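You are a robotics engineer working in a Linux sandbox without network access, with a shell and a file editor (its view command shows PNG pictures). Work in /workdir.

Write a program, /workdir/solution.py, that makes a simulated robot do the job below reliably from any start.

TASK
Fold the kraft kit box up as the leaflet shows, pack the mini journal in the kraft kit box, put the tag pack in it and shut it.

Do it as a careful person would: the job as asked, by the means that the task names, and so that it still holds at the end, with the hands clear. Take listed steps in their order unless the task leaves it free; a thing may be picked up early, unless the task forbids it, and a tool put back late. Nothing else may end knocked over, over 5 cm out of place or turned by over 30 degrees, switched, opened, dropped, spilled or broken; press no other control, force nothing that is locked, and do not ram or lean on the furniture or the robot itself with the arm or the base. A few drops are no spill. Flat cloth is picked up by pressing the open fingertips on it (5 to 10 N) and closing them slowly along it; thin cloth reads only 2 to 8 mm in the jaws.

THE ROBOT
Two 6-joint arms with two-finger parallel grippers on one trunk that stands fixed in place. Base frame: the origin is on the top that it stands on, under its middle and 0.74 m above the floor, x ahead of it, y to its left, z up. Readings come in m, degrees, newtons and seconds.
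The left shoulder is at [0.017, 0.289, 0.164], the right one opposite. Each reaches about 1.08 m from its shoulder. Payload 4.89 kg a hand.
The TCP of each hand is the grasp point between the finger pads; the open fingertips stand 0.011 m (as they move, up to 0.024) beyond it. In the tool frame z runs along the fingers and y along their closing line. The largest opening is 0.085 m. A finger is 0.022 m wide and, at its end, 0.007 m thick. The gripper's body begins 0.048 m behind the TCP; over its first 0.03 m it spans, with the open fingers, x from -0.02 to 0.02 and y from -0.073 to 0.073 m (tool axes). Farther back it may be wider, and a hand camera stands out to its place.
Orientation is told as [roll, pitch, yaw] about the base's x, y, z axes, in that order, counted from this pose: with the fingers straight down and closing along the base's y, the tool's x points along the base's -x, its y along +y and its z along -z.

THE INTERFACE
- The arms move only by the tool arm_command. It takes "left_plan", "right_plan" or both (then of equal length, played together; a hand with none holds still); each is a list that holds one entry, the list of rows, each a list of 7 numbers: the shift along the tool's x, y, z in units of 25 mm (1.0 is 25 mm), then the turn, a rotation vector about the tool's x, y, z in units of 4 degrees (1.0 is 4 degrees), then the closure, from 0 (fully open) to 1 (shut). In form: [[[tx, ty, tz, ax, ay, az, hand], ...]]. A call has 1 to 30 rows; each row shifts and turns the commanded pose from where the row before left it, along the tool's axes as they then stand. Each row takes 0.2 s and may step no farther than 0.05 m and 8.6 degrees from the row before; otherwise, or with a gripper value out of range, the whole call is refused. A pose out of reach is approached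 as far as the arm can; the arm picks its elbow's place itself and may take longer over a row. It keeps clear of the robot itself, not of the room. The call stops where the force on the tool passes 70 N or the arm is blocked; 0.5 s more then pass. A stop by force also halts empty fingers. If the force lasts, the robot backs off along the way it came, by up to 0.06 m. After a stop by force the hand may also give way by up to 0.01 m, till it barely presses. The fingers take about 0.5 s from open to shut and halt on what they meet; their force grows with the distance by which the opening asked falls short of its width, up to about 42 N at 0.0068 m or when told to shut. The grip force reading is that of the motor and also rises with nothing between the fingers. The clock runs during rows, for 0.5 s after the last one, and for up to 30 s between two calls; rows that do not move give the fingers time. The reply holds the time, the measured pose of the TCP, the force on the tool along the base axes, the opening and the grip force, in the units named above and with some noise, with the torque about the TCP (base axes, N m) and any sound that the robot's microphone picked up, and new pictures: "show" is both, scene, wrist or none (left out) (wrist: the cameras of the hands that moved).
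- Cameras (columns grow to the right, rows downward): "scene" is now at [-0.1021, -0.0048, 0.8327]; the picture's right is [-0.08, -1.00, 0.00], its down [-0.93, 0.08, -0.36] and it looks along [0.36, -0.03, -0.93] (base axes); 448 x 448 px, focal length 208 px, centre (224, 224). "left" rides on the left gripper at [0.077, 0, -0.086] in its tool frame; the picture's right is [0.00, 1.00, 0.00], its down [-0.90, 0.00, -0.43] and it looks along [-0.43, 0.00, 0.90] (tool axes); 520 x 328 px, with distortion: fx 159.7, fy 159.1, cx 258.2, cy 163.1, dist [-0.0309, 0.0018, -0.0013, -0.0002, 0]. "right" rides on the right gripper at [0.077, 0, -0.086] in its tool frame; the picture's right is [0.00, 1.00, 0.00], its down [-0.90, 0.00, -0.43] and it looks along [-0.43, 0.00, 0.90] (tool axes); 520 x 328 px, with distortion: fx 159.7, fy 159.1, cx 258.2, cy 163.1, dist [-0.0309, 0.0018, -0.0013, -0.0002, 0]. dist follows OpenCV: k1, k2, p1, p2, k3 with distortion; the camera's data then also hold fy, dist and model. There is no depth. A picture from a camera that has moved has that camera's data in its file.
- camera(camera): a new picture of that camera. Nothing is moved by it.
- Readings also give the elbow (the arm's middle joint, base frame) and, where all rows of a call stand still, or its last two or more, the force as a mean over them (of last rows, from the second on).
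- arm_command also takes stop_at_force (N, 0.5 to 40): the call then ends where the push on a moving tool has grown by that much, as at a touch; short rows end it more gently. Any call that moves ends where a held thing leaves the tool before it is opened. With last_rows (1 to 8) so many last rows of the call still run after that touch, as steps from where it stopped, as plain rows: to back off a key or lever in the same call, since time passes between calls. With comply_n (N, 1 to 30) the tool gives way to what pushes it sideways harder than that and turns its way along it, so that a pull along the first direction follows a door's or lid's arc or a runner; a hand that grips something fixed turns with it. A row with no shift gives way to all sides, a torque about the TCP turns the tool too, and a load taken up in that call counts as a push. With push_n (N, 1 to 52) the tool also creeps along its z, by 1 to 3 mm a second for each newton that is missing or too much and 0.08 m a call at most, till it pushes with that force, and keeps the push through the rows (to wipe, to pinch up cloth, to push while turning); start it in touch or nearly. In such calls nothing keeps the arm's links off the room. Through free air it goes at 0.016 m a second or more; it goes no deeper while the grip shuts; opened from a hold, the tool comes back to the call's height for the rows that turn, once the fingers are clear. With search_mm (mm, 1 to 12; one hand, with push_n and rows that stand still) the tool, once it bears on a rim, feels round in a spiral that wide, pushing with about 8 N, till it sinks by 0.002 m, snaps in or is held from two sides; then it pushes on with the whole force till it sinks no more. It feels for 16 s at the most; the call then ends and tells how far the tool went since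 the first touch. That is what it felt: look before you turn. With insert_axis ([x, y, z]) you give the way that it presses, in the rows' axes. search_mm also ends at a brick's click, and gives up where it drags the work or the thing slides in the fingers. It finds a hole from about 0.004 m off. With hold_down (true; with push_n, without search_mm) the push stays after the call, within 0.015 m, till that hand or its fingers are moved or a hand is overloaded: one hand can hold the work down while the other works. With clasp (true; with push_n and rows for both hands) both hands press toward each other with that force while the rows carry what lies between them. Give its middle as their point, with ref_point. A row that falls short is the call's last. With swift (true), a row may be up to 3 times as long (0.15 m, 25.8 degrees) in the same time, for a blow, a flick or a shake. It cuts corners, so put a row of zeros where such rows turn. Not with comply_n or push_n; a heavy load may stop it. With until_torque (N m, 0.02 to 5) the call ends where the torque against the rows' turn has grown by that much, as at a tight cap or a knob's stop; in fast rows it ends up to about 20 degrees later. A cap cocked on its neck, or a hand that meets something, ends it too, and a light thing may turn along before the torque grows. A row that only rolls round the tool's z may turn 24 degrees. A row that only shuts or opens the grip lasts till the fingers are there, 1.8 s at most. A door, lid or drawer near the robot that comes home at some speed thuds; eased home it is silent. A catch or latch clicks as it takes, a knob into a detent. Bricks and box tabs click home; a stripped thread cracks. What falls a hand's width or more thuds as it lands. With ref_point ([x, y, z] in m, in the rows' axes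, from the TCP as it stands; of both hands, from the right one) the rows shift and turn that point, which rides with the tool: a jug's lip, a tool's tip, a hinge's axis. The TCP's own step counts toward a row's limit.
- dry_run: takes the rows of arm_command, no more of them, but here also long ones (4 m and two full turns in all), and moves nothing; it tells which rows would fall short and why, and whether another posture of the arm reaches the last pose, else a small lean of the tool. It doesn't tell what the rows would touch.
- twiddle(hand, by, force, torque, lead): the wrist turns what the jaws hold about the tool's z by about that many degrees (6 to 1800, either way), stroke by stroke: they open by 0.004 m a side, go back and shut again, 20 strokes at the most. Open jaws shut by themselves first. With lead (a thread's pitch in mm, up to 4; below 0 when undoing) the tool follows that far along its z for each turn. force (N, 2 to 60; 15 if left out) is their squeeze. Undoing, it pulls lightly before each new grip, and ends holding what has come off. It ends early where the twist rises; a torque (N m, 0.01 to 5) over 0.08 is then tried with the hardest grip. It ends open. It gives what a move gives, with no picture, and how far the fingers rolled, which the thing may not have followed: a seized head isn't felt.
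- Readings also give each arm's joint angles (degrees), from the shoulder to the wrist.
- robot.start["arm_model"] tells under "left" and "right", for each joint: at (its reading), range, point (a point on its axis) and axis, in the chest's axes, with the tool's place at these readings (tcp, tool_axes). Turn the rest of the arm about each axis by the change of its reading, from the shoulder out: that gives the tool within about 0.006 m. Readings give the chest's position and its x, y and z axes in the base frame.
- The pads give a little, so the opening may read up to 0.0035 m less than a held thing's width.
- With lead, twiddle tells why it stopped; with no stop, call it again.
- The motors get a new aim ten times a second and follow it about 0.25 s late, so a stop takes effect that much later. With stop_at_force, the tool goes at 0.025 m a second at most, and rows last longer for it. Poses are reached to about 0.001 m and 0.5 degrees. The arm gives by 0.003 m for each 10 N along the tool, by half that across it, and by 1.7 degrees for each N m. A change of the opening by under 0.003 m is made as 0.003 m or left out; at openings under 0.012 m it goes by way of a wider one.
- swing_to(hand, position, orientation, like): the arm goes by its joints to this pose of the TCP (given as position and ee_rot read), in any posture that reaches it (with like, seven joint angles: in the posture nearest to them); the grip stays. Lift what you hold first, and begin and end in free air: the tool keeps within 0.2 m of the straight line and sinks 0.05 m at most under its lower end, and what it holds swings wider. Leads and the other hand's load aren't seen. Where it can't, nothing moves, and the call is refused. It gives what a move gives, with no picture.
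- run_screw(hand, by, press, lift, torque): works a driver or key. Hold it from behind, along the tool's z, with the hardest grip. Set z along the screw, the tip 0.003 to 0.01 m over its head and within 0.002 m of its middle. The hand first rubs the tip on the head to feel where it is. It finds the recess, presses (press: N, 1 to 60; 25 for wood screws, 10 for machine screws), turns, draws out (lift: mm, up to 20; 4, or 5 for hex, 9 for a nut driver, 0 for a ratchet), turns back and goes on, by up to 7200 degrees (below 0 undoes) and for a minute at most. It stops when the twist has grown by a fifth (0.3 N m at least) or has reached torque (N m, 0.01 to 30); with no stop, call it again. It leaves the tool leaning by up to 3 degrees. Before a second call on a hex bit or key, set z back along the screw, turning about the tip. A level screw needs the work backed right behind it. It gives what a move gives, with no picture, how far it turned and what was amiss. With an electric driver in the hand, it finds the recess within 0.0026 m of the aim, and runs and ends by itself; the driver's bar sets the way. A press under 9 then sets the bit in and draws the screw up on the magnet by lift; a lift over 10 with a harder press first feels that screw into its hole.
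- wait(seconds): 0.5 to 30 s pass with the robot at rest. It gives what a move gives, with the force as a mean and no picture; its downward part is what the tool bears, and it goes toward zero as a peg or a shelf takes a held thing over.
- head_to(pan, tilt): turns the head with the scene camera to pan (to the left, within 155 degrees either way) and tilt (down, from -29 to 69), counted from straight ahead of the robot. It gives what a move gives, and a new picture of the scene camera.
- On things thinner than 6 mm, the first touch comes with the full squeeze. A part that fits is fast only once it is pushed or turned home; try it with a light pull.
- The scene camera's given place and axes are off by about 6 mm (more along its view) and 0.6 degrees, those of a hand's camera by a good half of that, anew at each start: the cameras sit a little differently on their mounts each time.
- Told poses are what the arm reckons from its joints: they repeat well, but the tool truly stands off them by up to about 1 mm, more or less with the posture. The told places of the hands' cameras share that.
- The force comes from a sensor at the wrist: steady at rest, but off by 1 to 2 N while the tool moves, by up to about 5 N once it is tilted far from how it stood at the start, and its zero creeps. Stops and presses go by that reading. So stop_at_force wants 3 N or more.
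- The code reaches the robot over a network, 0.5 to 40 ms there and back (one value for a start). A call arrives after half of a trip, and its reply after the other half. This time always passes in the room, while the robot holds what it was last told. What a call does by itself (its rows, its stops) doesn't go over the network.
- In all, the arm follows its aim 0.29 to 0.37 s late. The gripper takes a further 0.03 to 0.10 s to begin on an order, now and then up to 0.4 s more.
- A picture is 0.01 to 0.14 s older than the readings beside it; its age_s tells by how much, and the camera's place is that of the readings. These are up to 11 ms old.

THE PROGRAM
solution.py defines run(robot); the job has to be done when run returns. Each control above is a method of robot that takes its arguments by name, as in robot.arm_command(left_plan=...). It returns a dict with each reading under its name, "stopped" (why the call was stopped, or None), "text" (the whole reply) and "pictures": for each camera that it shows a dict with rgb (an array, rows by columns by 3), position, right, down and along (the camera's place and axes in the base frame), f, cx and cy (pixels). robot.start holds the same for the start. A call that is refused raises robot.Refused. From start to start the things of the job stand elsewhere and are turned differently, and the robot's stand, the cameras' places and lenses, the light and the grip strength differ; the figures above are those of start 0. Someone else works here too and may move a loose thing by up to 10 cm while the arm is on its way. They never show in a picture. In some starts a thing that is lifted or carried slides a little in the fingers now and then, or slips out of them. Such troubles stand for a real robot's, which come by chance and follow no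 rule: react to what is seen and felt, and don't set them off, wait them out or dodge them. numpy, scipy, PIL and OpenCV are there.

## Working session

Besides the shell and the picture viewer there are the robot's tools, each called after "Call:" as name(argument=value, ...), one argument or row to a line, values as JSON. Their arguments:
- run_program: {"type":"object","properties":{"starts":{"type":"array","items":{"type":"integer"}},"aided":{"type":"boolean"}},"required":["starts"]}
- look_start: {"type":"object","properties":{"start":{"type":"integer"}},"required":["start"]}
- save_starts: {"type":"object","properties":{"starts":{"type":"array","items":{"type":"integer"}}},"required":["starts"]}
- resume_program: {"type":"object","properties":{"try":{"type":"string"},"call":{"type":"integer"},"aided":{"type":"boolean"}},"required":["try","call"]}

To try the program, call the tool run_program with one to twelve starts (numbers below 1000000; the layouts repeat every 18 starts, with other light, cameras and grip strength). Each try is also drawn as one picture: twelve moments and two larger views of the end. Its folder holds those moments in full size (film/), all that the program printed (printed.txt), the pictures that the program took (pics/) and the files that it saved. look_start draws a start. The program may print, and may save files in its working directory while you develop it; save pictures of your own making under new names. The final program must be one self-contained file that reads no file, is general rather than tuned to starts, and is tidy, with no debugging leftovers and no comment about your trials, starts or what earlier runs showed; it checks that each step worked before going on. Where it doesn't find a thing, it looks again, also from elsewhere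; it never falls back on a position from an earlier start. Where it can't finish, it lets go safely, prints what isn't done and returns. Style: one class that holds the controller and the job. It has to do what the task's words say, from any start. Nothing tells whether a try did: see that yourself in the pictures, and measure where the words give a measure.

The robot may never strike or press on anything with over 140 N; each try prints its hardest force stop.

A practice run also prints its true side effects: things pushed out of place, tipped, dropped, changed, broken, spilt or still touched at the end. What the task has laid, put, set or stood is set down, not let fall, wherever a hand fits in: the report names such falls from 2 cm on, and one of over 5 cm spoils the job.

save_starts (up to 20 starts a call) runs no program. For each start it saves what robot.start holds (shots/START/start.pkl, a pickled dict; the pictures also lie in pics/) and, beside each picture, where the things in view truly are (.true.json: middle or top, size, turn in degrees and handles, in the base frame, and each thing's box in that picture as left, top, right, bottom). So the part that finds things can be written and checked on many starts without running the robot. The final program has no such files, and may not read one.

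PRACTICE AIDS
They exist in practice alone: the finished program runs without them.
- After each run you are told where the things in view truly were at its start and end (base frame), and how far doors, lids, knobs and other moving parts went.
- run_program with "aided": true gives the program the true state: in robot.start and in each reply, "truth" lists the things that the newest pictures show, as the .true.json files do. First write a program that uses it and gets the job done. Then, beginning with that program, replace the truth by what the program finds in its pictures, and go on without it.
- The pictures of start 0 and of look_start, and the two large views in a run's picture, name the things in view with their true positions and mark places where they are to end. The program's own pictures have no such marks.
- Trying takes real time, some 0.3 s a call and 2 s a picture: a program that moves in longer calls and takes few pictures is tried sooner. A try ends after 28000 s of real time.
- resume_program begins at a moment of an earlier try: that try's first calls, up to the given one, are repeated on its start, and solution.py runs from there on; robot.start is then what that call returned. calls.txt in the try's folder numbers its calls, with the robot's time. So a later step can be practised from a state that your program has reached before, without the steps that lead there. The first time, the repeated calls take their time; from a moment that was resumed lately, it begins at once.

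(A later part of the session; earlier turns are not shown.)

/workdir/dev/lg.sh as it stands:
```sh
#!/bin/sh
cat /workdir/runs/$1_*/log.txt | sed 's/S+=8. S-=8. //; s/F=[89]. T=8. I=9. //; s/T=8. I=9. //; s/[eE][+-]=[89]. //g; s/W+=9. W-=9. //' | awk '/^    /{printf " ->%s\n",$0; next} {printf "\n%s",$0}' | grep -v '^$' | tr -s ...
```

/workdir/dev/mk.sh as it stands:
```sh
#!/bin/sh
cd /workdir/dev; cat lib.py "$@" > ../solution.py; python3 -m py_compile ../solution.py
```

```bash
cd /workdir; ls; wc -l src/*.py solution.py; cat src/mk.sh; cat lg.sh; tail -5 solution.py | cut -c1-300
```

```text
__pycache__
all.png
dev
lg.sh
pics
runs
shots
solution.py
src
start0
z.png
z2.png
   243 src/a2_model.py
    95 src/a_head.py
   157 src/b_ctrl.py
   115 src/c_look.py
   101 src/d_prep.py
   112 src/dev_base.py
   199 src/e_fold.py
    30 src/f1.py
    10 src/f2.py
    64 src/fake.py
    90 src/g_pack.py
    62 src/h_run.py
    29 src/t1.py
    16 src/t2.py
    17 src/v1.py
     8 src/v10.py
    20 src/v2.py
    31 src/v3.py
     8 src/v4.py
    18 src/v5.py
    17 src/v6.py
     6 src/v7.py
    15 src/v8.py
    12 src/v9.py
    24 src/vt.py
    15 src/x1.py
    29 src/x2.py
    14 src/x3.py
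  1178 solution.py
  2735 total
#!/bin/sh
# [X=exp.py] mk.sh LAST PROBE [run step]
cd /workdir/src; cat a_head.py a2_model.py b_ctrl.py c_look.py d_prep.py e_fold.py g_pack.py h_run.py dev_base.py $X > ../solution.py
python3 - "$@" >> ../solution.py <<'P'
import sys,pickle,glob
a=sys.argv[1:]; print('LAST=',a[0]); print('PROBE={',a[1],'}')
if len(a)>2:
    k,n,st=[x for x in pickle.load(open(glob.glob(f'/workdir/runs/{a[2]}/states.pkl')[0],'rb')) if x[0]==int(a[3])][0]
    print('RESUME=',st); print('resume at call',n,file=sys.stderr)
else: print('RESUME=None')
P
python3 -m py_compile ../solution.py
#!/bin/sh
# lg.sh RUN : compact logs
for d in /workdir/runs/$1*; do echo "== $(basename $d)"; python3 - $d/log.txt <<'Q'
import sys,re
out=''
for l in open(sys.argv[1]):
    l=re.sub(r'^\d+s ','',l.strip()).strip()
    m=re.match(r'\[(\d+)\] call (\d+)',l)
    if m: out+=f' [{m[1]}]'; continue
    m=re.match(r'look ?([\d.]*)(.*)moved \[(.*?)\] ?(?:err\[(.*?)\])?(.*)',l)
    if m:
        mv=[float(x) for x in m[3].split()]; er=[float(x) for x in (m[4] or '0').split()]
        out+=(f' {m[1] or "?"}' if float(m[1] or 0)<.62 else '')+(f' mv[{m[3]}]' if max(map(abs,mv))>3 else '')+(f' err[{m[4]}]' if max(map(abs,er))>2.4 else '')+(m[5] if m[4] else m[2].rstrip()); continue
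    m=re.match(r'(mini journal|tag pack) (\[.*?\]|False)(?: err \[(.*)\])?',l)
    if m:
        e=[abs(float(x)) for x in (m[3] or '0').split()]
        out+=f' {m[1][:3]}{m[2]}'+(f'err[{m[3]}]' if max(e)>4 else ''); continue
    if l.startswith('calib'): out+=' cal'+l[l.find('err'):][3:] if 'err' in l else ' cal'; continue
    if l.startswith('!!') and 'click' in l and 'stopped' not in l: out+=' click%d'%l.count('click'); continue
    if l.startswith('find_box'): out+=' fb'+l[8:]; continue
    out+=('\n  '+l[:260]+'\n ' if l.startswith(('!!','FAIL','DONE','GAVE')) else ' '+l)
print(out.rstrip())
Q
done
    finally: s.states.append((99,s.n,pickle.dumps((s.step+1,s.state())))); s.dump()
LAST= 7
PROBE={ 'raise_front_wall':'SEFTI','roll_inner_wall':'FTI' }
RESUME= b"\x80\x04\x95 \x05\x00\x00\x00\x00\x00\x00K\x01}\x94(\x8c\x03box\x94\x8c\x16numpy._core.multiarray\x94\x8c\x0c_reconstruct\x94\x93\x94\x8c\x05numpy\x94\x8c\x07ndarray\x94\x93\x94K\x00\x85\x94C\x01b\x94\x87\x94R\x94(K\x01K\x03\x85\x94h\x05\x8c\x05dtype\x94\x93\x94\x8c\x02f8\x94\x89\x88\x87\x
ONCE=True
```

```bash
cd /workdir/src; cat a_head.py a2_model.py
```

```text
"""Folds the kraft kit box up, packs the mini journal and the tag pack in it and shuts it.

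Lengths are in mm and angles in degrees. The box frame has its origin under the middle of the
box's base, x toward the front wall and z up. A place on the table is (x, y, heading). A hand's
waypoint is (middle of the fingertips, tool axes, opening).
"""
import contextlib
import itertools
import re
from functools import partial
from types import SimpleNamespace

import cv2
import numpy as np
from scipy.optimize import least_squares
from scipy.spatial.transform import Rotation

HANDS = ("left", "right")
SIDE = {"left": 1, "right": -1}
OTHER = {"left": "right", "right": "left"}
UP = np.array([0.0, 0.0, 1.0])

TOOL_DOWN = np.diag([-1.0, 1.0, -1.0])  # tool axes at zero roll, pitch and yaw
ARM_FOOT = {"left": np.array([60.0, 420.0]), "right": np.array([60.0, -420.0])}
NEAREST_WRIST = 278.0  # an arm cannot fold its wrist closer to its foot
WRIST_TO_TIP = 266.0
WRIST_OFFSET = 134.0  # from the plane in which an arm bends
FULL_OPENING = 85.0
ROW_TIME = 0.2
EDGE = 11.0  # half the width of a finger
GIVE = 0.3  # of an arm, for each newton
WALL_GRIP = 7.5  # an opening that holds the double front wall without crushing it
HOVER = 1.2  # fingertips at this height clear the table and still meet an edge of the card

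# Where the box is worked on: every hand pose there is in reach and clear of the mast.
FRONT_STATION = (210.0, 20.0, -35.0)
BACK_STATION = (310.0, -70.0, -32.0)
PACK_STATION = (285.0, -55.0, -32.0)
FARTHEST_AHEAD = 385.0  # no corner of the blank swings out beyond this
# Pairs of opposite edges by which the blank can be held, while the panel named stands at this angle.
CLAMP_EDGES = [("front wall", 0, (135, 82.2), (135, -82.2)), ("left wing", 0, (-185, 112.9), (-185, -112.9)),
               ("left side", 0, (0, 125.5), (0, -125.5)), ("left side", 0, (116.2, 102), (-112, 102)),
               ("right side", 0, (116.2, -102), (-112, -102)), ("left side", 82, (0, 88), (0, -88))]

ITEM_SEAT = {"mini journal": (-3.0, -33.0), "tag pack": (-3.0, 38.0)}


def cos(angle):
    return np.cos(np.radians(angle))


def sin(angle):
    return np.sin(np.radians(angle))


def wrap(angle, middle=0.0):
    return (angle - middle + 180.0) % 360.0 - 180.0 + middle


def bearing(vector):
    return np.degrees(np.arctan2(vector[1], vector[0]))


def turn(angle, axis=UP):
    return Rotation.from_rotvec(np.radians(angle) * np.asarray(axis, float)).as_matrix()


def between(first, second, share):
    """The orientation that lies this share of the way from the first to the second."""
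    whole = Rotation.from_matrix(first.T @ second).as_rotvec()
    return first @ Rotation.from_rotvec(share * whole).as_matrix()


def tool_axes(camera, lean=0.0, toward=None):
    """Fingers down, the camera at one bearing, the wrist leaning toward that or another one."""
    toward = camera if toward is None else toward
    return turn(lean, (-sin(toward), cos(toward), 0)) @ turn(camera + 180) @ TOOL_DOWN


def tip_reach(opening):
    """How far the fingertips stand beyond the TCP."""
    return np.sqrt(57.0 ** 2 - (opening / 2 - 5.9) ** 2) - 32.7


def wrist_roll_middle(hand, tip, axes):
    """The camera's bearing at which the last joint stands in the middle of its range."""
    out = (tip - axes[:, 2] * WRIST_TO_TIP)[:2] - ARM_FOOT[hand]
    return bearing(out) + SIDE[hand] * (180 + np.degrees(np.arcsin(min(1.0, WRIST_OFFSET / np.linalg.norm(out)))))


def on_table(place, points):
    """Points given in the frame of a thing, in the robot's frame."""
    return np.asarray(points, float) @ turn(place[2]).T + (place[0], place[1], 0.0)


# ------------------------------------------------------------------------ the shapes of the things

CARD = 3.0
# Each panel of the flat blank: what it hangs on, and its corners anticlockwise, the crease first.
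# A name with "left" has a mirror image, "right".
BLANK = {
    "base": (None, [(-69, -86.5), (69, -86.5), (69, 86.5), (-69, 86.5)]),
    "left side": ("base", [(-65.7, 86.5), (65.7, 86.5), (65.7, 125.5), (-65.7, 125.5)]),
    "left front ear": ("left side", [(65.7, 123.7), (65.7, 91), (116.2, 91), (116.2, 113), (97, 123.7)]),
    "left back ear": ("left side", [(-65.7, 91), (-65.7, 123.7), (-94, 123.7), (-112, 113), (-112, 91)]),
    "front wall": ("base", [(69, 88), (69, -88), (108, -88), (108, 88)]),
    "wall top": ("front wall", [(108, 83.3), (108, -83.3), (115, -83.3), (115, 83.3)]),
    "inner wall": ("wall top", [(115, 83.3), (115, -83.3), (152.5, -81.3), (152.5, -64), (155.4, -62), (155.4, -32),
                                (152.5, -30), (152.5, 30), (155.4, 32), (155.4, 62), (152.5, 64), (152.5, 81.3)]),
    "back wall": ("base", [(-69, -88), (-69, 88), (-108, 88), (-108, -88)]),
    "lid": ("back wall", [(-108, -82), (-108, 82), (-236, 82), (-236, -82)]),
    "left wing": ("lid", [(-228.5, 82), (-112, 82), (-122, 96), (-134, 106.3), (-150, 112.9), (-217.5, 112.9)]),
    "flap": ("lid", [(-236, -78.5), (-236, 78.5), (-266.2, 64.5), (-266.2, -64.5)]),
}
BLANK.update({name.replace("left", "right"): (parent.replace("left", "right"),
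                                              [(x, -y) for x, y in corners[1::-1] + corners[:1:-1]])
              for name, (parent, corners) in list(BLANK.items()) if "left" in name})
CREASES = [name for name in BLANK if name != "base"]

BOX = "kraft kit box"
ITEM_SIZE = {"mini journal": (82.0, 57.0, 17.0), "tag pack": (85.0, 50.0, 16.5)}
# Colours as log(red / green) and log(blue / green), counted from the grey of the table.
COLOUR = {BOX: (0.16, -0.255), "mini journal": (0.27, -0.235), "tag pack": (-0.13, -0.078)}


def dotted(corners, spacing=6.0):
    corners = np.array(corners, float)
    return np.vstack([np.linspace(start, end, int(np.ceil(np.linalg.norm(end - start) / spacing)), endpoint=False)
                      for start, end in zip(corners, np.roll(corners, -1, axis=0))])


FLAT_RIMS = {name: dotted([(x, y, CARD / 2) for x, y in corners]) for name, (_, corners) in BLANK.items()}


def box_faces(folds):
    """Each panel's rim and half its thickness as a vector, with the creases at these angles."""
    placed = {}
    for name, (parent, corners) in BLANK.items():
        if parent is None:
            placed[name] = (np.eye(3), np.zeros(3))
            continue
        start, end = (np.array([*corner, CARD / 2]) for corner in corners[:2])
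        fold = turn(folds.get(name, 0.0), (end - start) / np.linalg.norm(end - start))
        axes, origin = placed[parent]
        placed[name] = (axes @ fold, origin + axes @ (start - fold @ start))
    return [(FLAT_RIMS[name] @ axes.T + origin, axes[:, 2] * CARD / 2) for name, (axes, origin) in placed.items()]


def item_faces(name, level=0.0):
    length, width, height = ITEM_SIZE[name]
    low = np.array([(-length, -width, 0), (length, -width, 0), (length, width, 0), (-length, width, 0)]) / 2 + level * UP
    high = low + height * UP
    faces = [low, high] + [(low[n - 1], low[n], high[n], high[n - 1]) for n in range(4)]
    return [(dotted(face, 4.0), np.zeros(3)) for face in faces]


def placed_faces(place, faces):
    return [(on_table(place, rim), turn(place[2]) @ half) for rim, half in faces]


def rim_points(faces):
    return (np.vstack([(rim + np.roll(rim, -1, axis=0)) / 2 for rim, _ in faces]),
            np.vstack([np.tile(half, (len(rim), 1)) for rim, half in faces]))


# ------------------------------------------------------------------------ pictures

def make_view(camera, picture):
    """A picture with its camera, and the colours in it counted from the table's grey."""
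    rgb = picture["rgb"].astype(np.float32) + 3
    soft = cv2.GaussianBlur(rgb, (0, 0), 0.8)
    chroma = np.log(soft[..., ::2] / soft[..., 1:2])
    grey = np.zeros(2)
    for limit in (0.2, 0.12, 0.06):
        near = (np.linalg.norm(chroma - grey, axis=2) < limit) & (soft[..., 1] > np.percentile(soft, 40))
        grey = np.median(chroma[near], axis=0) if near.any() else grey
    rgb[..., ::2] /= np.exp(grey).astype(np.float32)
    return SimpleNamespace(camera=camera, picture=picture, rgb=rgb, chroma=(chroma - grey).astype(np.float32),
                           lit=soft.max(axis=2) > 0.2 * np.percentile(soft, 95),
                           origin=np.multiply(picture["position"], 1000))


def project(view, points, mount_errors):
    picture, mount_error = view.picture, mount_errors[view.camera]
    local = (points - view.origin) @ np.array([picture["right"], picture["down"], picture["along"]]).T - mount_error[:3]
    local = local @ Rotation.from_rotvec(np.radians(mount_error[3:])).as_matrix()
    depth = np.maximum(local[..., 2], 1.0)
    x, y = np.clip(local[..., 0] / depth, -2.5, 2.5), np.clip(local[..., 1] / depth, -2.5, 2.5)
    k1, k2, p1, p2, k3 = picture.get("dist", np.zeros(5))
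    r2 = x * x + y * y
    scale = 1 + r2 * (k1 + r2 * (k2 + r2 * k3))
    x, y = x * scale + 2 * p1 * x * y + p2 * (r2 + 2 * x * x), y * scale + p1 * (r2 + 2 * y * y) + 2 * p2 * x * y
    return np.stack([picture["cx"] + picture["f"] * x, picture["cy"] + picture.get("fy", picture["f"]) * y], axis=-1)


def read(image, pixels):
    pixels = pixels.astype(np.float32)
    return cv2.remap(image.astype(np.float32), pixels[..., 0], pixels[..., 1], cv2.INTER_LINEAR)


def tint(view, colour):
    """How much of a colour each pixel has: 0 on the table, 1 on the thing."""
    return np.clip(view.chroma @ colour / np.dot(colour, colour), -0.2, 1.0)


def likeness(view, colour):
    off_hue = view.chroma @ (-colour[1], colour[0]) / np.linalg.norm(colour)
    return np.clip(2 * tint(view, colour) - 0.7, 0, 1) * np.exp(-0.5 * (off_hue / 0.05) ** 2) * view.lit


def greyness(view):
    return np.exp(-0.5 * (view.chroma ** 2).sum(axis=2) / 0.07 ** 2) * view.lit


def silhouette(view, faces, mount_errors):
    covered = np.zeros(view.lit.shape, np.uint8)
    for rim, _ in faces:
        cv2.fillPoly(covered, [np.round(project(view, rim, mount_errors) * 16).astype(np.int32)], 1, shift=4)
    return covered


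def card_covered(views, faces, mount_errors):
    """By how many pixels the card outweighs the table within a model's silhouettes."""
    return sum(((np.maximum(tint(view, COLOUR[BOX]), 0) - 0.5) * view.lit * silhouette(view, faces, mount_errors)).sum()
               for view in views)


def outline_matches(view, faces, mount_errors, colour, reach):
    """Pairs the rim points that stand out against the table with the edges seen near them.

    Gives how many there are in sight and, for those that have an edge within reach, their
    numbers, the face of the card that shows, the outward direction and the edge's pixel.
    """
    rims = [project(view, rim, mount_errors) for rim, _ in faces]
    points, halves = rim_points(faces)
    along = np.vstack([np.roll(rim, -1, axis=0) - rim for rim in rims])
    outward = along[:, ::-1] * (1, -1) / (np.linalg.norm(along, axis=1, keepdims=True) + 1e-9)
    pixels = project(view, points, mount_errors)
    probes = read(silhouette(view, faces, mount_errors),
                  pixels[:, None] + outward[:, None] * np.array([-2.5, -1.5, 1.5, 2.5])[:, None])
    sense = probes[:, :2].mean(axis=1) - probes[:, 2:].mean(axis=1)
    outward *= np.sign(sense)[:, None]
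    face = np.sign(((project(view, points + halves, mount_errors) - pixels) * outward).sum(axis=1))
    pixels = project(view, points + face[:, None] * halves, mount_errors)

    steps = np.arange(-reach - 4, reach + 4.1, 0.5)
    lines = pixels[:, None] + outward[:, None] * steps[:, None]
    tints, lit = read(tint(view, colour), lines), read(view.lit, lines)
    inner, outer, clear = (np.lib.stride_tricks.sliding_window_view(values, 17, axis=1)[..., part].mean(axis=2)
                           for values, part in ((tints, slice(0, 7)), (tints, slice(10, 17)), (lit, slice(0, 17))))
    fall = (inner - outer) * (clear > 0.95)
    best = np.argmax(fall - 0.15 * np.abs(steps[8:-8]) / reach, axis=1)
    rows = np.arange(len(best))
    in_sight = (np.abs(sense) > 0.6) & (clear[:, 2 * reach] > 0.95)
    found = np.flatnonzero(in_sight & (fall[rows, best] > 0.45) & (outer[rows, best] < 0.3))

    # Colour in excess of grey mixes linearly across a blurred edge, whatever shadow lies there.
    excess = read((view.rgb[..., ::2] - view.rgb[..., 1:2]) @ colour, lines)[found]
    excess = np.take_along_axis(excess, best[found, None] + np.arange(17), axis=1)
    full, empty = excess[:, :4].mean(axis=1), excess[:, -4:].mean(axis=1)
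    share = (excess[:, 4:-4].mean(axis=1) - empty) / np.maximum(full - empty, 1e-3)
    offset = steps[best[found] + 8] + 4.5 * (np.clip(share, 0, 1) - 0.5)
    return in_sight.sum(), found, face[found], outward[found], pixels[found] + outward[found] * offset[:, None]


def fit_outline(views, scene_of, guess, doubt, colour, reaches):
    """The numbers near a guess with which a model's outline best meets the edges in the views.

    scene_of gives the model's faces and the cameras' mount errors for these numbers. Also
    tells what share of the outline in sight lies on an edge.
    """
    guess, doubt = np.array(guess, float), np.array(doubt, float)
    shift = np.zeros(len(guess))

    def misses(shift, matches):
        faces, mount_errors = scene_of(guess + shift * doubt)
        points, halves = rim_points(faces)
        return np.concatenate([
            ((project(view, points[found] + face[:, None] * halves[found], mount_errors) - edges) * outward).sum(axis=1)
            for view, (_, found, face, outward, edges) in zip(views, matches)])

    def softened(shift, matches, scale):
        miss = misses(shift, matches) / scale
        return np.concatenate([np.sign(miss) * np.sqrt(np.log1p(miss ** 2)), shift])

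    for reach in reaches:
        matches = [outline_matches(view, *scene_of(guess + shift * doubt), colour, reach) for view in views]
        shift = least_squares(softened, shift, args=(matches, max(0.7, reach / 4)), max_nfev=8).x
    good = (np.abs(misses(shift, matches)) < 1.2).sum()
    return guess + shift * doubt, good / max(80, sum(match[0] for match in matches))


def best_match(thing, ground, cell, faces, headings, allowed=True):
    """The cell and heading at which a map shows these faces with ground round them, and how well (to 1)."""
    half = int(max(np.linalg.norm(rim[:, :2], axis=1).max() for rim, _ in faces) / cell) + 7
    best = (-1.0, None, None)
    for heading in headings:
        inside = np.zeros((2 * half + 1, 2 * half + 1), np.uint8)
        for rim, _ in faces:
            cv2.fillPoly(inside, [np.round(on_table((0, 0, heading), rim)[:, :2] / cell + half).astype(np.int32)], 1)
        ring = cv2.dilate(inside, np.ones((9, 9))) - cv2.dilate(inside, np.ones((3, 3)))
        fill, surround = (cv2.filter2D(image, -1, (part / part.sum()).astype(np.float32), borderType=cv2.BORDER_CONSTANT)
                          for image, part in ((thing, inside), (ground - thing, ring)))
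        score = np.sqrt(np.clip(fill, 0, 1) * np.clip(surround, 0, 1)) * allowed
        spot = np.unravel_index(np.argmax(score), score.shape)
        best = max(best, (float(score[spot]), spot, heading))
    return best


def mapped(views, mount_errors, points, *kinds):
    """For each kind of pixel, how much the views show of it at these points."""
    seen = sum(read(np.dstack([view.lit, *(kind(view) for kind in kinds)]), project(view, points, mount_errors))
               for view in views)
    return np.moveaxis(seen[..., 1:] / np.maximum(seen[..., :1], 1.0), -1, 0)


def search_table(views, mount_errors, name, faces):
    """The place on the table that looks most like this thing, and how well."""
    top = max(rim[:, 2].max() for rim, _ in faces)
    grid = np.stack(np.meshgrid(np.arange(-300, 650, 4.0), np.arange(-650, 650, 4.0), top), axis=-1)[:, :, 0]
    thing, table = mapped(views, mount_errors, grid, partial(likeness, colour=COLOUR[name]), greyness)
    in_reach = (np.abs(grid[..., 0] - 230) < 250) & (np.abs(grid[..., 1]) < 520)
    headings = np.arange(-180.0, 180.0, 4.0) if name == BOX else np.arange(-90.0, 90.0, 7.5)
    score, spot, heading = best_match(thing, table, 4.0, faces, headings, in_reach)
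    return np.array([*grid[spot][:2], heading]), score


def search_box(views, mount_errors, name, box, level):
    """The place in the box frame that looks most like this thing at this level, and how well."""
    grid = np.stack(np.meshgrid(np.arange(-130, 130, 1.5), np.arange(-150, 150, 1.5), level + ITEM_SIZE[name][2]), axis=-1)[:, :, 0]
    thing, card = mapped(views, mount_errors, on_table(box, grid),
                         *(partial(likeness, colour=COLOUR[kind]) for kind in (name, BOX)))
    thing = np.clip(thing - card, 0, 1)
    inside = (np.abs(grid[..., 0]) < 70) & (np.abs(grid[..., 1]) < 88)
    score, spot, heading = best_match(thing, 1 - thing, 1.5, item_faces(name), np.arange(-90.0, 90.0, 3.0), inside)
    return np.array([*grid[spot][:2], heading]), score
```

```bash
cd /workdir/src; cat b_ctrl.py c_look.py
```

```text
class KitBoxPacker:
    def __init__(self, robot):
        self.robot = robot
        self.reply = robot.start
        self.aim = {hand: self.measured(hand) for hand in HANDS}
        self.mount_errors = {camera: np.zeros(6) for camera in (*HANDS, "scene")}
        self.calibrated = False
        self.box = None
        self.folds = dict.fromkeys(CREASES, 0.0)
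        self.clicks = 0
        self.items = {}
        self.load = None  # the hand that carries a thing, and where it picked it up

    # ---------------------------------------------------------------- moving the hands

    def measured(self, hand):
        axes = Rotation.from_euler("xyz", self.reply[hand + "_ee_rot"], degrees=True).as_matrix() @ TOOL_DOWN
        opening = float(np.clip(self.width(hand), 0.0, FULL_OPENING))
        return np.array(self.reply[hand + "_position"]) * 1000 + axes[:, 2] * tip_reach(opening), axes, opening

    def width(self, hand):
        return self.reply[hand + "_width"] * 1000

    def force(self, hand):
        """The force on a hand along the axes of the box."""
        return turn(-self.box[2]) @ self.reply.get(hand + "_mean force", self.reply[hand + "_wrist_force"])

    def trim(self, *hands):
        """Counts further moves from where these hands stand; the openings asked for stay."""
        for hand in hands:
            tip, axes, width = self.measured(hand)
            opening = self.aim[hand][2]
            self.aim[hand] = (tip + axes[:, 2] * (tip_reach(opening) - tip_reach(width)), axes, opening)

    def note(self, reply):
        self.reply = reply
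        self.clicks += reply["text"].count("click")

    def pause(self, seconds):
        self.note(self.robot.wait(seconds=seconds))

    def sample(self, paths, speed, spin):
        """One waypoint a row for each hand; the hands pass their n-th waypoints together."""
        tracks = {hand: [self.aim[hand]] for hand in paths}
        for n in range(max(map(len, paths.values()))):
            legs = {hand: (tracks[hand][-1], path[min(n, len(path) - 1)]) for hand, path in paths.items()}
            seconds = max(max(np.linalg.norm(end[0] - start[0]) / speed,
                              np.degrees(Rotation.from_matrix(start[1].T @ end[1]).magnitude()) / spin)
                          for start, end in legs.values())
            count = max(1, int(np.ceil(seconds / ROW_TIME - 1e-6)))
            for hand, (start, end) in legs.items():
                tracks[hand] += [(start[0] + (end[0] - start[0]) * share, between(start[1], end[1], share),
                                  start[2] + (end[2] - start[2]) * share)
                                 for share in np.arange(1, count + 1) / count]
        return {hand: track[1:] for hand, track in tracks.items()}

    def rows(self, hand, track):
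        poses = [(tip - axes[:, 2] * tip_reach(opening), axes, opening)
                 for tip, axes, opening in [self.aim[hand]] + track]
        return [[*map(float, before.T @ (tcp - start) / 25),
                 *map(float, np.degrees(Rotation.from_matrix(before.T @ axes).as_rotvec()) / 4),
                 float(np.clip(1 - opening / FULL_OPENING, 0, 1))]
                for (start, before, _), (tcp, axes, opening) in zip(poses, poses[1:])]

    def move(self, speed=120.0, spin=35.0, guard=None, **paths):
        """Runs the hands through their waypoints; a guard (N) ends the move at a touch, and tells so."""
        tracks = self.sample(paths, min(speed, 25.0) if guard else speed, spin)
        options = {"stop_at_force": guard} if guard else {}
        length, done = len(next(iter(tracks.values()))), 0
        while done < length:
            part = {hand: track[done:done + 30] for hand, track in tracks.items()}
            self.note(self.robot.arm_command(**{hand + "_plan": [self.rows(hand, part[hand])] for hand in part}, **options))
            stop = self.reply["stopped"] or ""
            row = re.search(r"row (\d+)", stop)
            last = min(int(row.group(1)), 30) - 1 if row else -1
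            self.aim.update({hand: part[hand][last] for hand in part})
            if not stop and "out of reach" not in self.reply["text"]:
                done += 30
                continue
            tracks.update({hand: [self.aim[hand]] * length for hand in HANDS if hand not in tracks})
            self.trim(*HANDS)
            if "left the tool" in stop and row and not self.load:  # card has only shifted between the pads
                done += last
            elif guard and stop and "left the tool" not in stop:
                return True
            else:
                raise RuntimeError(stop or "a hand could not reach its place")
        return False

    def grip(self, hand, opening):
        """Sets the opening with the fingertips kept in place, and gives the width read."""
        self.move(**{hand: [(*self.aim[hand][:2], opening)] * 4})
        return self.width(hand)

    def raised(self, hand, height):
        tip, axes, opening = self.aim[hand]
        return np.array([tip[0], tip[1], max(tip[2], height)]), axes, opening

    def backed(self, hand, distance):
        tip, axes, opening = self.aim[hand]
        return tip - distance * axes[:, 2], axes, opening

    def route(self, hand, goal, height):
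        """Up to a height, then round the arm's foot to over the goal, without winding the wrist up."""
        start, foot = self.raised(hand, height), ARM_FOOT[hand]
        ends = [(np.linalg.norm(tip[:2] - foot), bearing(tip[:2] - foot), max(tip[2], height),
                 wrap(bearing(axes[:, 0]), wrist_roll_middle(hand, tip, axes))) for tip, axes, _ in (start, goal)]
        tilts = [turn(-end[3]) @ pose[1] for end, pose in zip(ends, (start, goal))]
        path = [start]
        for share in (0.25, 0.5, 0.75, 1.0):
            radius, angle, z, yaw = (1 - share) * np.array(ends[0]) + share * np.array(ends[1])
            tip = np.array([foot[0] + radius * cos(angle), foot[1] + radius * sin(angle), z])
            path.append((tip, turn(yaw) @ between(*tilts, share), goal[2]))
        return path

    def travel(self, height=75.0, **goals):
        """Takes the hands over everything lower than a height, and feels the last of the way down."""
        paths = {hand: self.route(hand, goal, height) for hand, goal in goals.items()}
        for hand, (tip, axes, opening) in goals.items():
            paths[hand].append((np.array([tip[0], tip[1], max(tip[2], 55.0)]), axes, opening))
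        self.move(speed=180.0, **paths)
        if any(tip[2] < 55 for tip, _, _ in goals.values()):
            self.descend(**goals)

    def descend(self, **goals):
        self.trim(*goals)
        if self.move(guard=12.0, **{hand: [goal] for hand, goal in goals.items()}):
            raise RuntimeError("a hand met something on its way down")

    def at(self, x, y, z, axes, opening=0.0):
        """A waypoint given in the box frame."""
        return on_table(self.box, (x, y, z)), turn(self.box[2]) @ axes, opening

    def resting(self, hand):
        return np.array([315.0, 275.0 * SIDE[hand], 160.0]), tool_axes(70 * SIDE[hand]), FULL_OPENING

    def reaching(self, hand, x, y, z, camera):
        """Shut fingers with their lowest corner at z; near the arm's foot the wrist leans away from it."""
        out = np.array([x, y]) - ARM_FOOT[hand]
        lean = np.degrees(np.arcsin(np.clip((NEAREST_WRIST - np.linalg.norm(out)) / WRIST_TO_TIP, 0, 0.6)))
        axes = tool_axes(camera, lean, bearing(out))
        return np.array([x, y, z + np.abs(axes[2, :2]) @ (EDGE, 4.0)]), axes, 0.0

    def let_go(self):
        """Puts back what is being carried, frees both hands and lifts them clear."""
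        if self.load:
            (hand, source), self.load = self.load, None
            if self.width(hand) > source[2] + 2.5:
                self.move(speed=90.0, **{hand: self.route(hand, source, 53)})
                self.move(guard=4.0, **{hand: [source]})
        self.aim = {hand: self.measured(hand) for hand in HANDS}
        opened = {hand: (tip, axes, min(FULL_OPENING, width + 14) if width > 1.5 else 0.0)
                  for hand, (tip, axes, width) in self.aim.items()}
        self.move(**{hand: [opened[hand]] * 4 for hand in HANDS})
        self.move(speed=50.0, **{hand: [self.backed(hand, 50.0)] for hand in HANDS})
        self.move(**{hand: [self.raised(hand, self.headroom())] for hand in HANDS})

    # ---------------------------------------------------------------- looking

    def look(self, *cameras):
        self.pause(0.5)
        return [make_view(camera, self.robot.camera(camera=camera)["pictures"][camera]) for camera in cameras]

    def headroom(self, *shapes):
        """A height at which the fingertips pass over the box as it stands, or may stand."""
        return max(rim[:, 2].max() for shape in (self.folds, *shapes) for rim, _ in box_faces(shape)) + 35

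    def overviews(self):
        """Yields pictures of the whole table, from other places each time."""
        for x, y, z, camera in ((240, 150, 280, 180), (300, 260, 260, 110), (330, 110, 330, 150)):
            self.travel(height=330.0, **{hand: (np.array([x, y * SIDE[hand], z], float),
                                                tool_axes(camera * SIDE[hand]), FULL_OPENING) for hand in HANDS})
            yield self.look(*HANDS, "scene")

    def fit_box(self, views, place, shape, loose=()):
        """The share of the box's outline that agrees with the views, its place and its loose creases."""
        names = [name for name in CREASES if shape[name] or name in loose]
        fitted, share = fit_outline(
            [view for view in views if view.camera in HANDS],
            lambda numbers: (placed_faces(numbers, box_faces(dict(zip(names, numbers[3:])))), self.mount_errors),
            [*place, *(shape[name] for name in names)], [8, 8, 3, *(8 if name in loose else 1.5 for name in names)],
            COLOUR[BOX], (14, 7, 3, 2) if self.calibrated else (14, 7, 4))
        return share, fitted[:3], {**shape, **{name: angle for name, angle in zip(names, fitted[3:]) if name in loose}}

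    def find_box(self, shapes=None, views=None):
        """Searches the table for the box, which has one of these shapes."""
        shapes = shapes or [self.folds]
        for views in itertools.chain([views] if views else [], self.overviews()):
            place, score = search_table(views, self.mount_errors, BOX, box_faces(shapes[0]))
            if not self.calibrated:
                if score > 0.65:
                    self.box = self.fit_box(views, place, shapes[0])[1]
                    return
                continue
            places = [place] + [self.box + (x, y, 0) for x in range(-80, 81, 40) for y in range(-80, 81, 40)]
            share, place, _ = max((self.fit_box(views, place, shape) for place in places for shape in shapes),
                                  key=lambda fit: fit[0])
            if share > 0.45:
                self.box = place
                return
        raise RuntimeError("the box is not to be seen")

    def look_at_box(self, goal=None):
        """Measures the box from both sides; each crease in the goal may or may not have got there."""
        goal = goal or {}
        choices = [(angle, self.folds[name]) if abs(angle - self.folds[name]) > 20 else (angle,)
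                   for name, angle in goal.items()]
        shapes = [{**self.folds, **dict(zip(goal, angles))} for angles in itertools.product(*choices)]
        for _ in range(2):
            self.travel(height=self.headroom(*shapes), **{
                hand: self.at(0, 105 * SIDE[hand], 170, tool_axes(90 * SIDE[hand]), FULL_OPENING) for hand in HANDS})
            views = self.look(*HANDS)
            fits = [self.fit_box(views, self.box, shape, goal) for shape in shapes]
            # Where the views leave it open, a crease is taken to be where it was bent to.
            merits = [card_covered(views, placed_faces(place, box_faces(fitted)), self.mount_errors)
                      + 35 * sum(shape[name] == angle for name, angle in goal.items())
                      for shape, (_, place, fitted) in zip(shapes, fits)]
            share, place, fitted = fits[int(np.argmax(merits))]
            if share > 0.5:
                self.box, self.folds = place, fitted
                return views
            self.find_box([self.folds] + shapes[:len(shapes) > 1])
        raise RuntimeError("the box does not have the shape expected")

    def calibrate(self):
        """Finds how the hand cameras sit on their mounts from views of the flat blank, all round."""
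        views = []
        for hand in HANDS:
            self.travel(height=120.0, **{OTHER[hand]: self.resting(OTHER[hand])})
            for camera, x, z in ((180, 0, 150), (90, -30, 200), (90, 60, 110), (30, 10, 150)):
                camera *= SIDE[hand]
                self.travel(height=110.0, **{hand: self.at(x - 45 * cos(camera), -45 * sin(camera), z,
                                                           tool_axes(camera), FULL_OPENING)})
                views += self.look(hand)
        flat = box_faces({})
        fitted, share = fit_outline(
            views, lambda numbers: (placed_faces(numbers, flat), {"left": numbers[3:9], "right": numbers[9:]}),
            [*self.box, *np.zeros(12)], [10, 10, 4] + 2 * [3, 3, 5, 0.5, 0.5, 0.5], COLOUR[BOX], (12, 6, 3, 2))
        if share < 0.65:
            raise RuntimeError("the views of the blank do not agree")
        self.box = fitted[:3]
        self.mount_errors.update(left=fitted[3:9], right=fitted[9:])
        self.calibrated = True

    def spot_item(self, name, views):
        """Takes a thing's place on the table from the views, if it is clearly in them."""
        faces = item_faces(name)
        place, score = search_table(views, self.mount_errors, name, faces)
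        if score < 0.55:
            return False
        nearest = min(views, key=lambda view: np.linalg.norm(view.origin - (*place[:2], 0)))
        self.items[name] = fit_outline([nearest], lambda numbers: (placed_faces(numbers, faces), self.mount_errors),
                                       place, [6, 6, 8], COLOUR[name], (6, 3, 2))[0]
        return True

    def nearer_hand(self, name):
        return "left" if self.items[name][1] > 0 else "right"

    def find_item(self, name):
        """Looks for a thing from beside the box, and failing that from farther off."""
        hand = self.nearer_hand(name)
        self.travel(height=self.headroom(), **{hand: self.resting(hand)})
        if not any(self.spot_item(name, views) for views in itertools.chain([self.look(hand)], self.overviews())):
            raise RuntimeError(f"the {name} is not to be seen")

    def survey(self):
        self.items = {}
        for views in self.overviews():
            if all([self.spot_item(name, views) for name in ITEM_SIZE if name not in self.items]):
                return self.find_box(views=views)
        raise RuntimeError("the things to be packed are not to be seen")
```

```bash
cd /workdir/src; cat d_prep.py
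```

```text
    # ---------------------------------------------------------------- making room

    def parking_spot(self, hand):
        """Beside the stations and the blank, and where the hand can later pick a thing up."""
        rim = np.vstack([rim for rim, _ in placed_faces(self.box, box_faces(self.folds))])
        for y in np.arange(275.0, 330.0, 10.0) * SIDE[hand]:
            if np.linalg.norm(rim[:, :2] - (305.0, y), axis=1).min() > 65:
                break
        return np.array([305.0, y])

    def drag(self, hand, top, path):
        """Presses a fingertip on a thing of this height, and draws it along a path that is given on the table."""
        path = [(tip + (top - 2.2) * UP, axes, opening) for tip, axes, opening in path]
        self.travel(height=self.headroom() + 40, **{hand: (path[0][0] + 40 * UP, *path[0][1:])})
        self.trim(hand)
        if not self.move(guard=5.0, **{hand: [(path[0][0] + 6 * UP, *path[0][1:])]}):  # else it lies aslant
            self.move(speed=8.0, **{hand: path[:1]})
        self.move(speed=35.0, **{hand: path[1:]})
        self.move(speed=60.0, **{hand: [self.raised(hand, 70)]})

    def park(self, name):
        """Slides a thing out of the way of the folding."""
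        for _ in range(4):
            hand = self.nearer_hand(name)
            spot = self.parking_spot(hand)
            if np.linalg.norm(self.items[name][:2] - spot) < 20:
                return
            self.drag(hand, ITEM_SIZE[name][2], [self.reaching(hand, *point, 0, bearing(point - ARM_FOOT[hand]) + 90 * SIDE[hand])
                                                 for point in np.linspace(self.items[name][:2], spot, 6)])
            self.find_item(name)
        raise RuntimeError(f"the {name} could not be moved aside")

    def clamp_spots(self, place, edges, gap):
        """Where the two fingers stand on the table, this far off two opposite edges of the blank."""
        across = np.subtract(*edges) / np.linalg.norm(np.subtract(*edges))
        return {hand: on_table(place, [*(edge + across * SIDE[hand] * (EDGE + gap)), 0])[:2]
                for hand, edge in zip(HANDS, edges)}

    def clamp_reach(self, places, edges):
        """Through how many of these places both hands can follow two edges of the blank."""
        for count, place in enumerate(places):
            spots = self.clamp_spots(place, edges, 0.0 if count else 12.0)
            if not 40 < bearing(spots["left"] - spots["right"]) < 155 or any(
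                    np.linalg.norm(spot) < 112 or np.linalg.norm(spot - ARM_FOOT[hand]) < 235
                    or spot[0] + SIDE[hand] * spot[1] < 130 for hand, spot in spots.items()):
                return count
        return len(places)

    def nudge_blank(self):
        """Turns and slides the blank toward its station, held lightly between two fingertips."""
        rim = np.vstack([rim for rim, _ in box_faces({})])
        goal = np.array([*FRONT_STATION[:2], wrap(FRONT_STATION[2], self.box[2])])
        places = np.linspace(self.box, goal, 3 + int(abs(goal[2] - self.box[2]) / 4))
        for place in places[1:]:
            place[0] -= max(0.0, on_table(place, rim)[:, 0].max() - FARTHEST_AHEAD)
        edges = max((pair[::order] for panel, angle, *pair in CLAMP_EDGES if abs(self.folds[panel] - angle) < 15
                     for order in (1, -1)),
                    key=lambda pair: self.clamp_reach(places, pair))
        places = places[:self.clamp_reach(places, edges)]
        if len(places) < 2:
            raise RuntimeError("no two edges of the blank are in reach")

        def fingers(steps):
            paths = {hand: [] for hand in HANDS}
            for place, gap, z in steps:
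                spots = self.clamp_spots(place, edges, gap)
                for hand in HANDS:
                    paths[hand].append(self.reaching(hand, *spots[hand], z, bearing(spots[hand] - spots[OTHER[hand]])))
            return paths

        self.travel(**{hand: path[0] for hand, path in fingers([(places[0], 12, 5)]).items()})
        self.trim(*HANDS)
        self.move(speed=15.0, **fingers([(places[0], 12, HOVER), (places[0], -0.8, HOVER)]))
        self.move(speed=40.0, spin=20.0, **fingers([(place, -0.8, HOVER) for place in places]))
        self.move(speed=40.0, **fingers([(places[-1], 6, HOVER), (places[-1], 8, 30)]))
        self.box = places[-1]

    def bring_to(self, station):
        """Slides the box to a station, unless it stands there."""
        for _ in range(9):
            if np.linalg.norm(self.box[:2] - station[:2]) < 13 and abs(wrap(self.box[2] - station[2])) < 4.5:
                self.box[2] = wrap(self.box[2])
                return
            if self.folds["front wall"] > 75:
                self.take_wall("right", 0, 18)
                self.slide_box(station, 0, 18)
            else:
                self.nudge_blank()
            if self.calibrated:
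                self.look_at_box()
            else:
                self.find_box()
        raise RuntimeError("the box could not be brought into reach")

    def prepare(self):
        self.survey()
        for name in ITEM_SIZE:
            self.park(name)
        self.bring_to(FRONT_STATION)
        self.calibrate()
```

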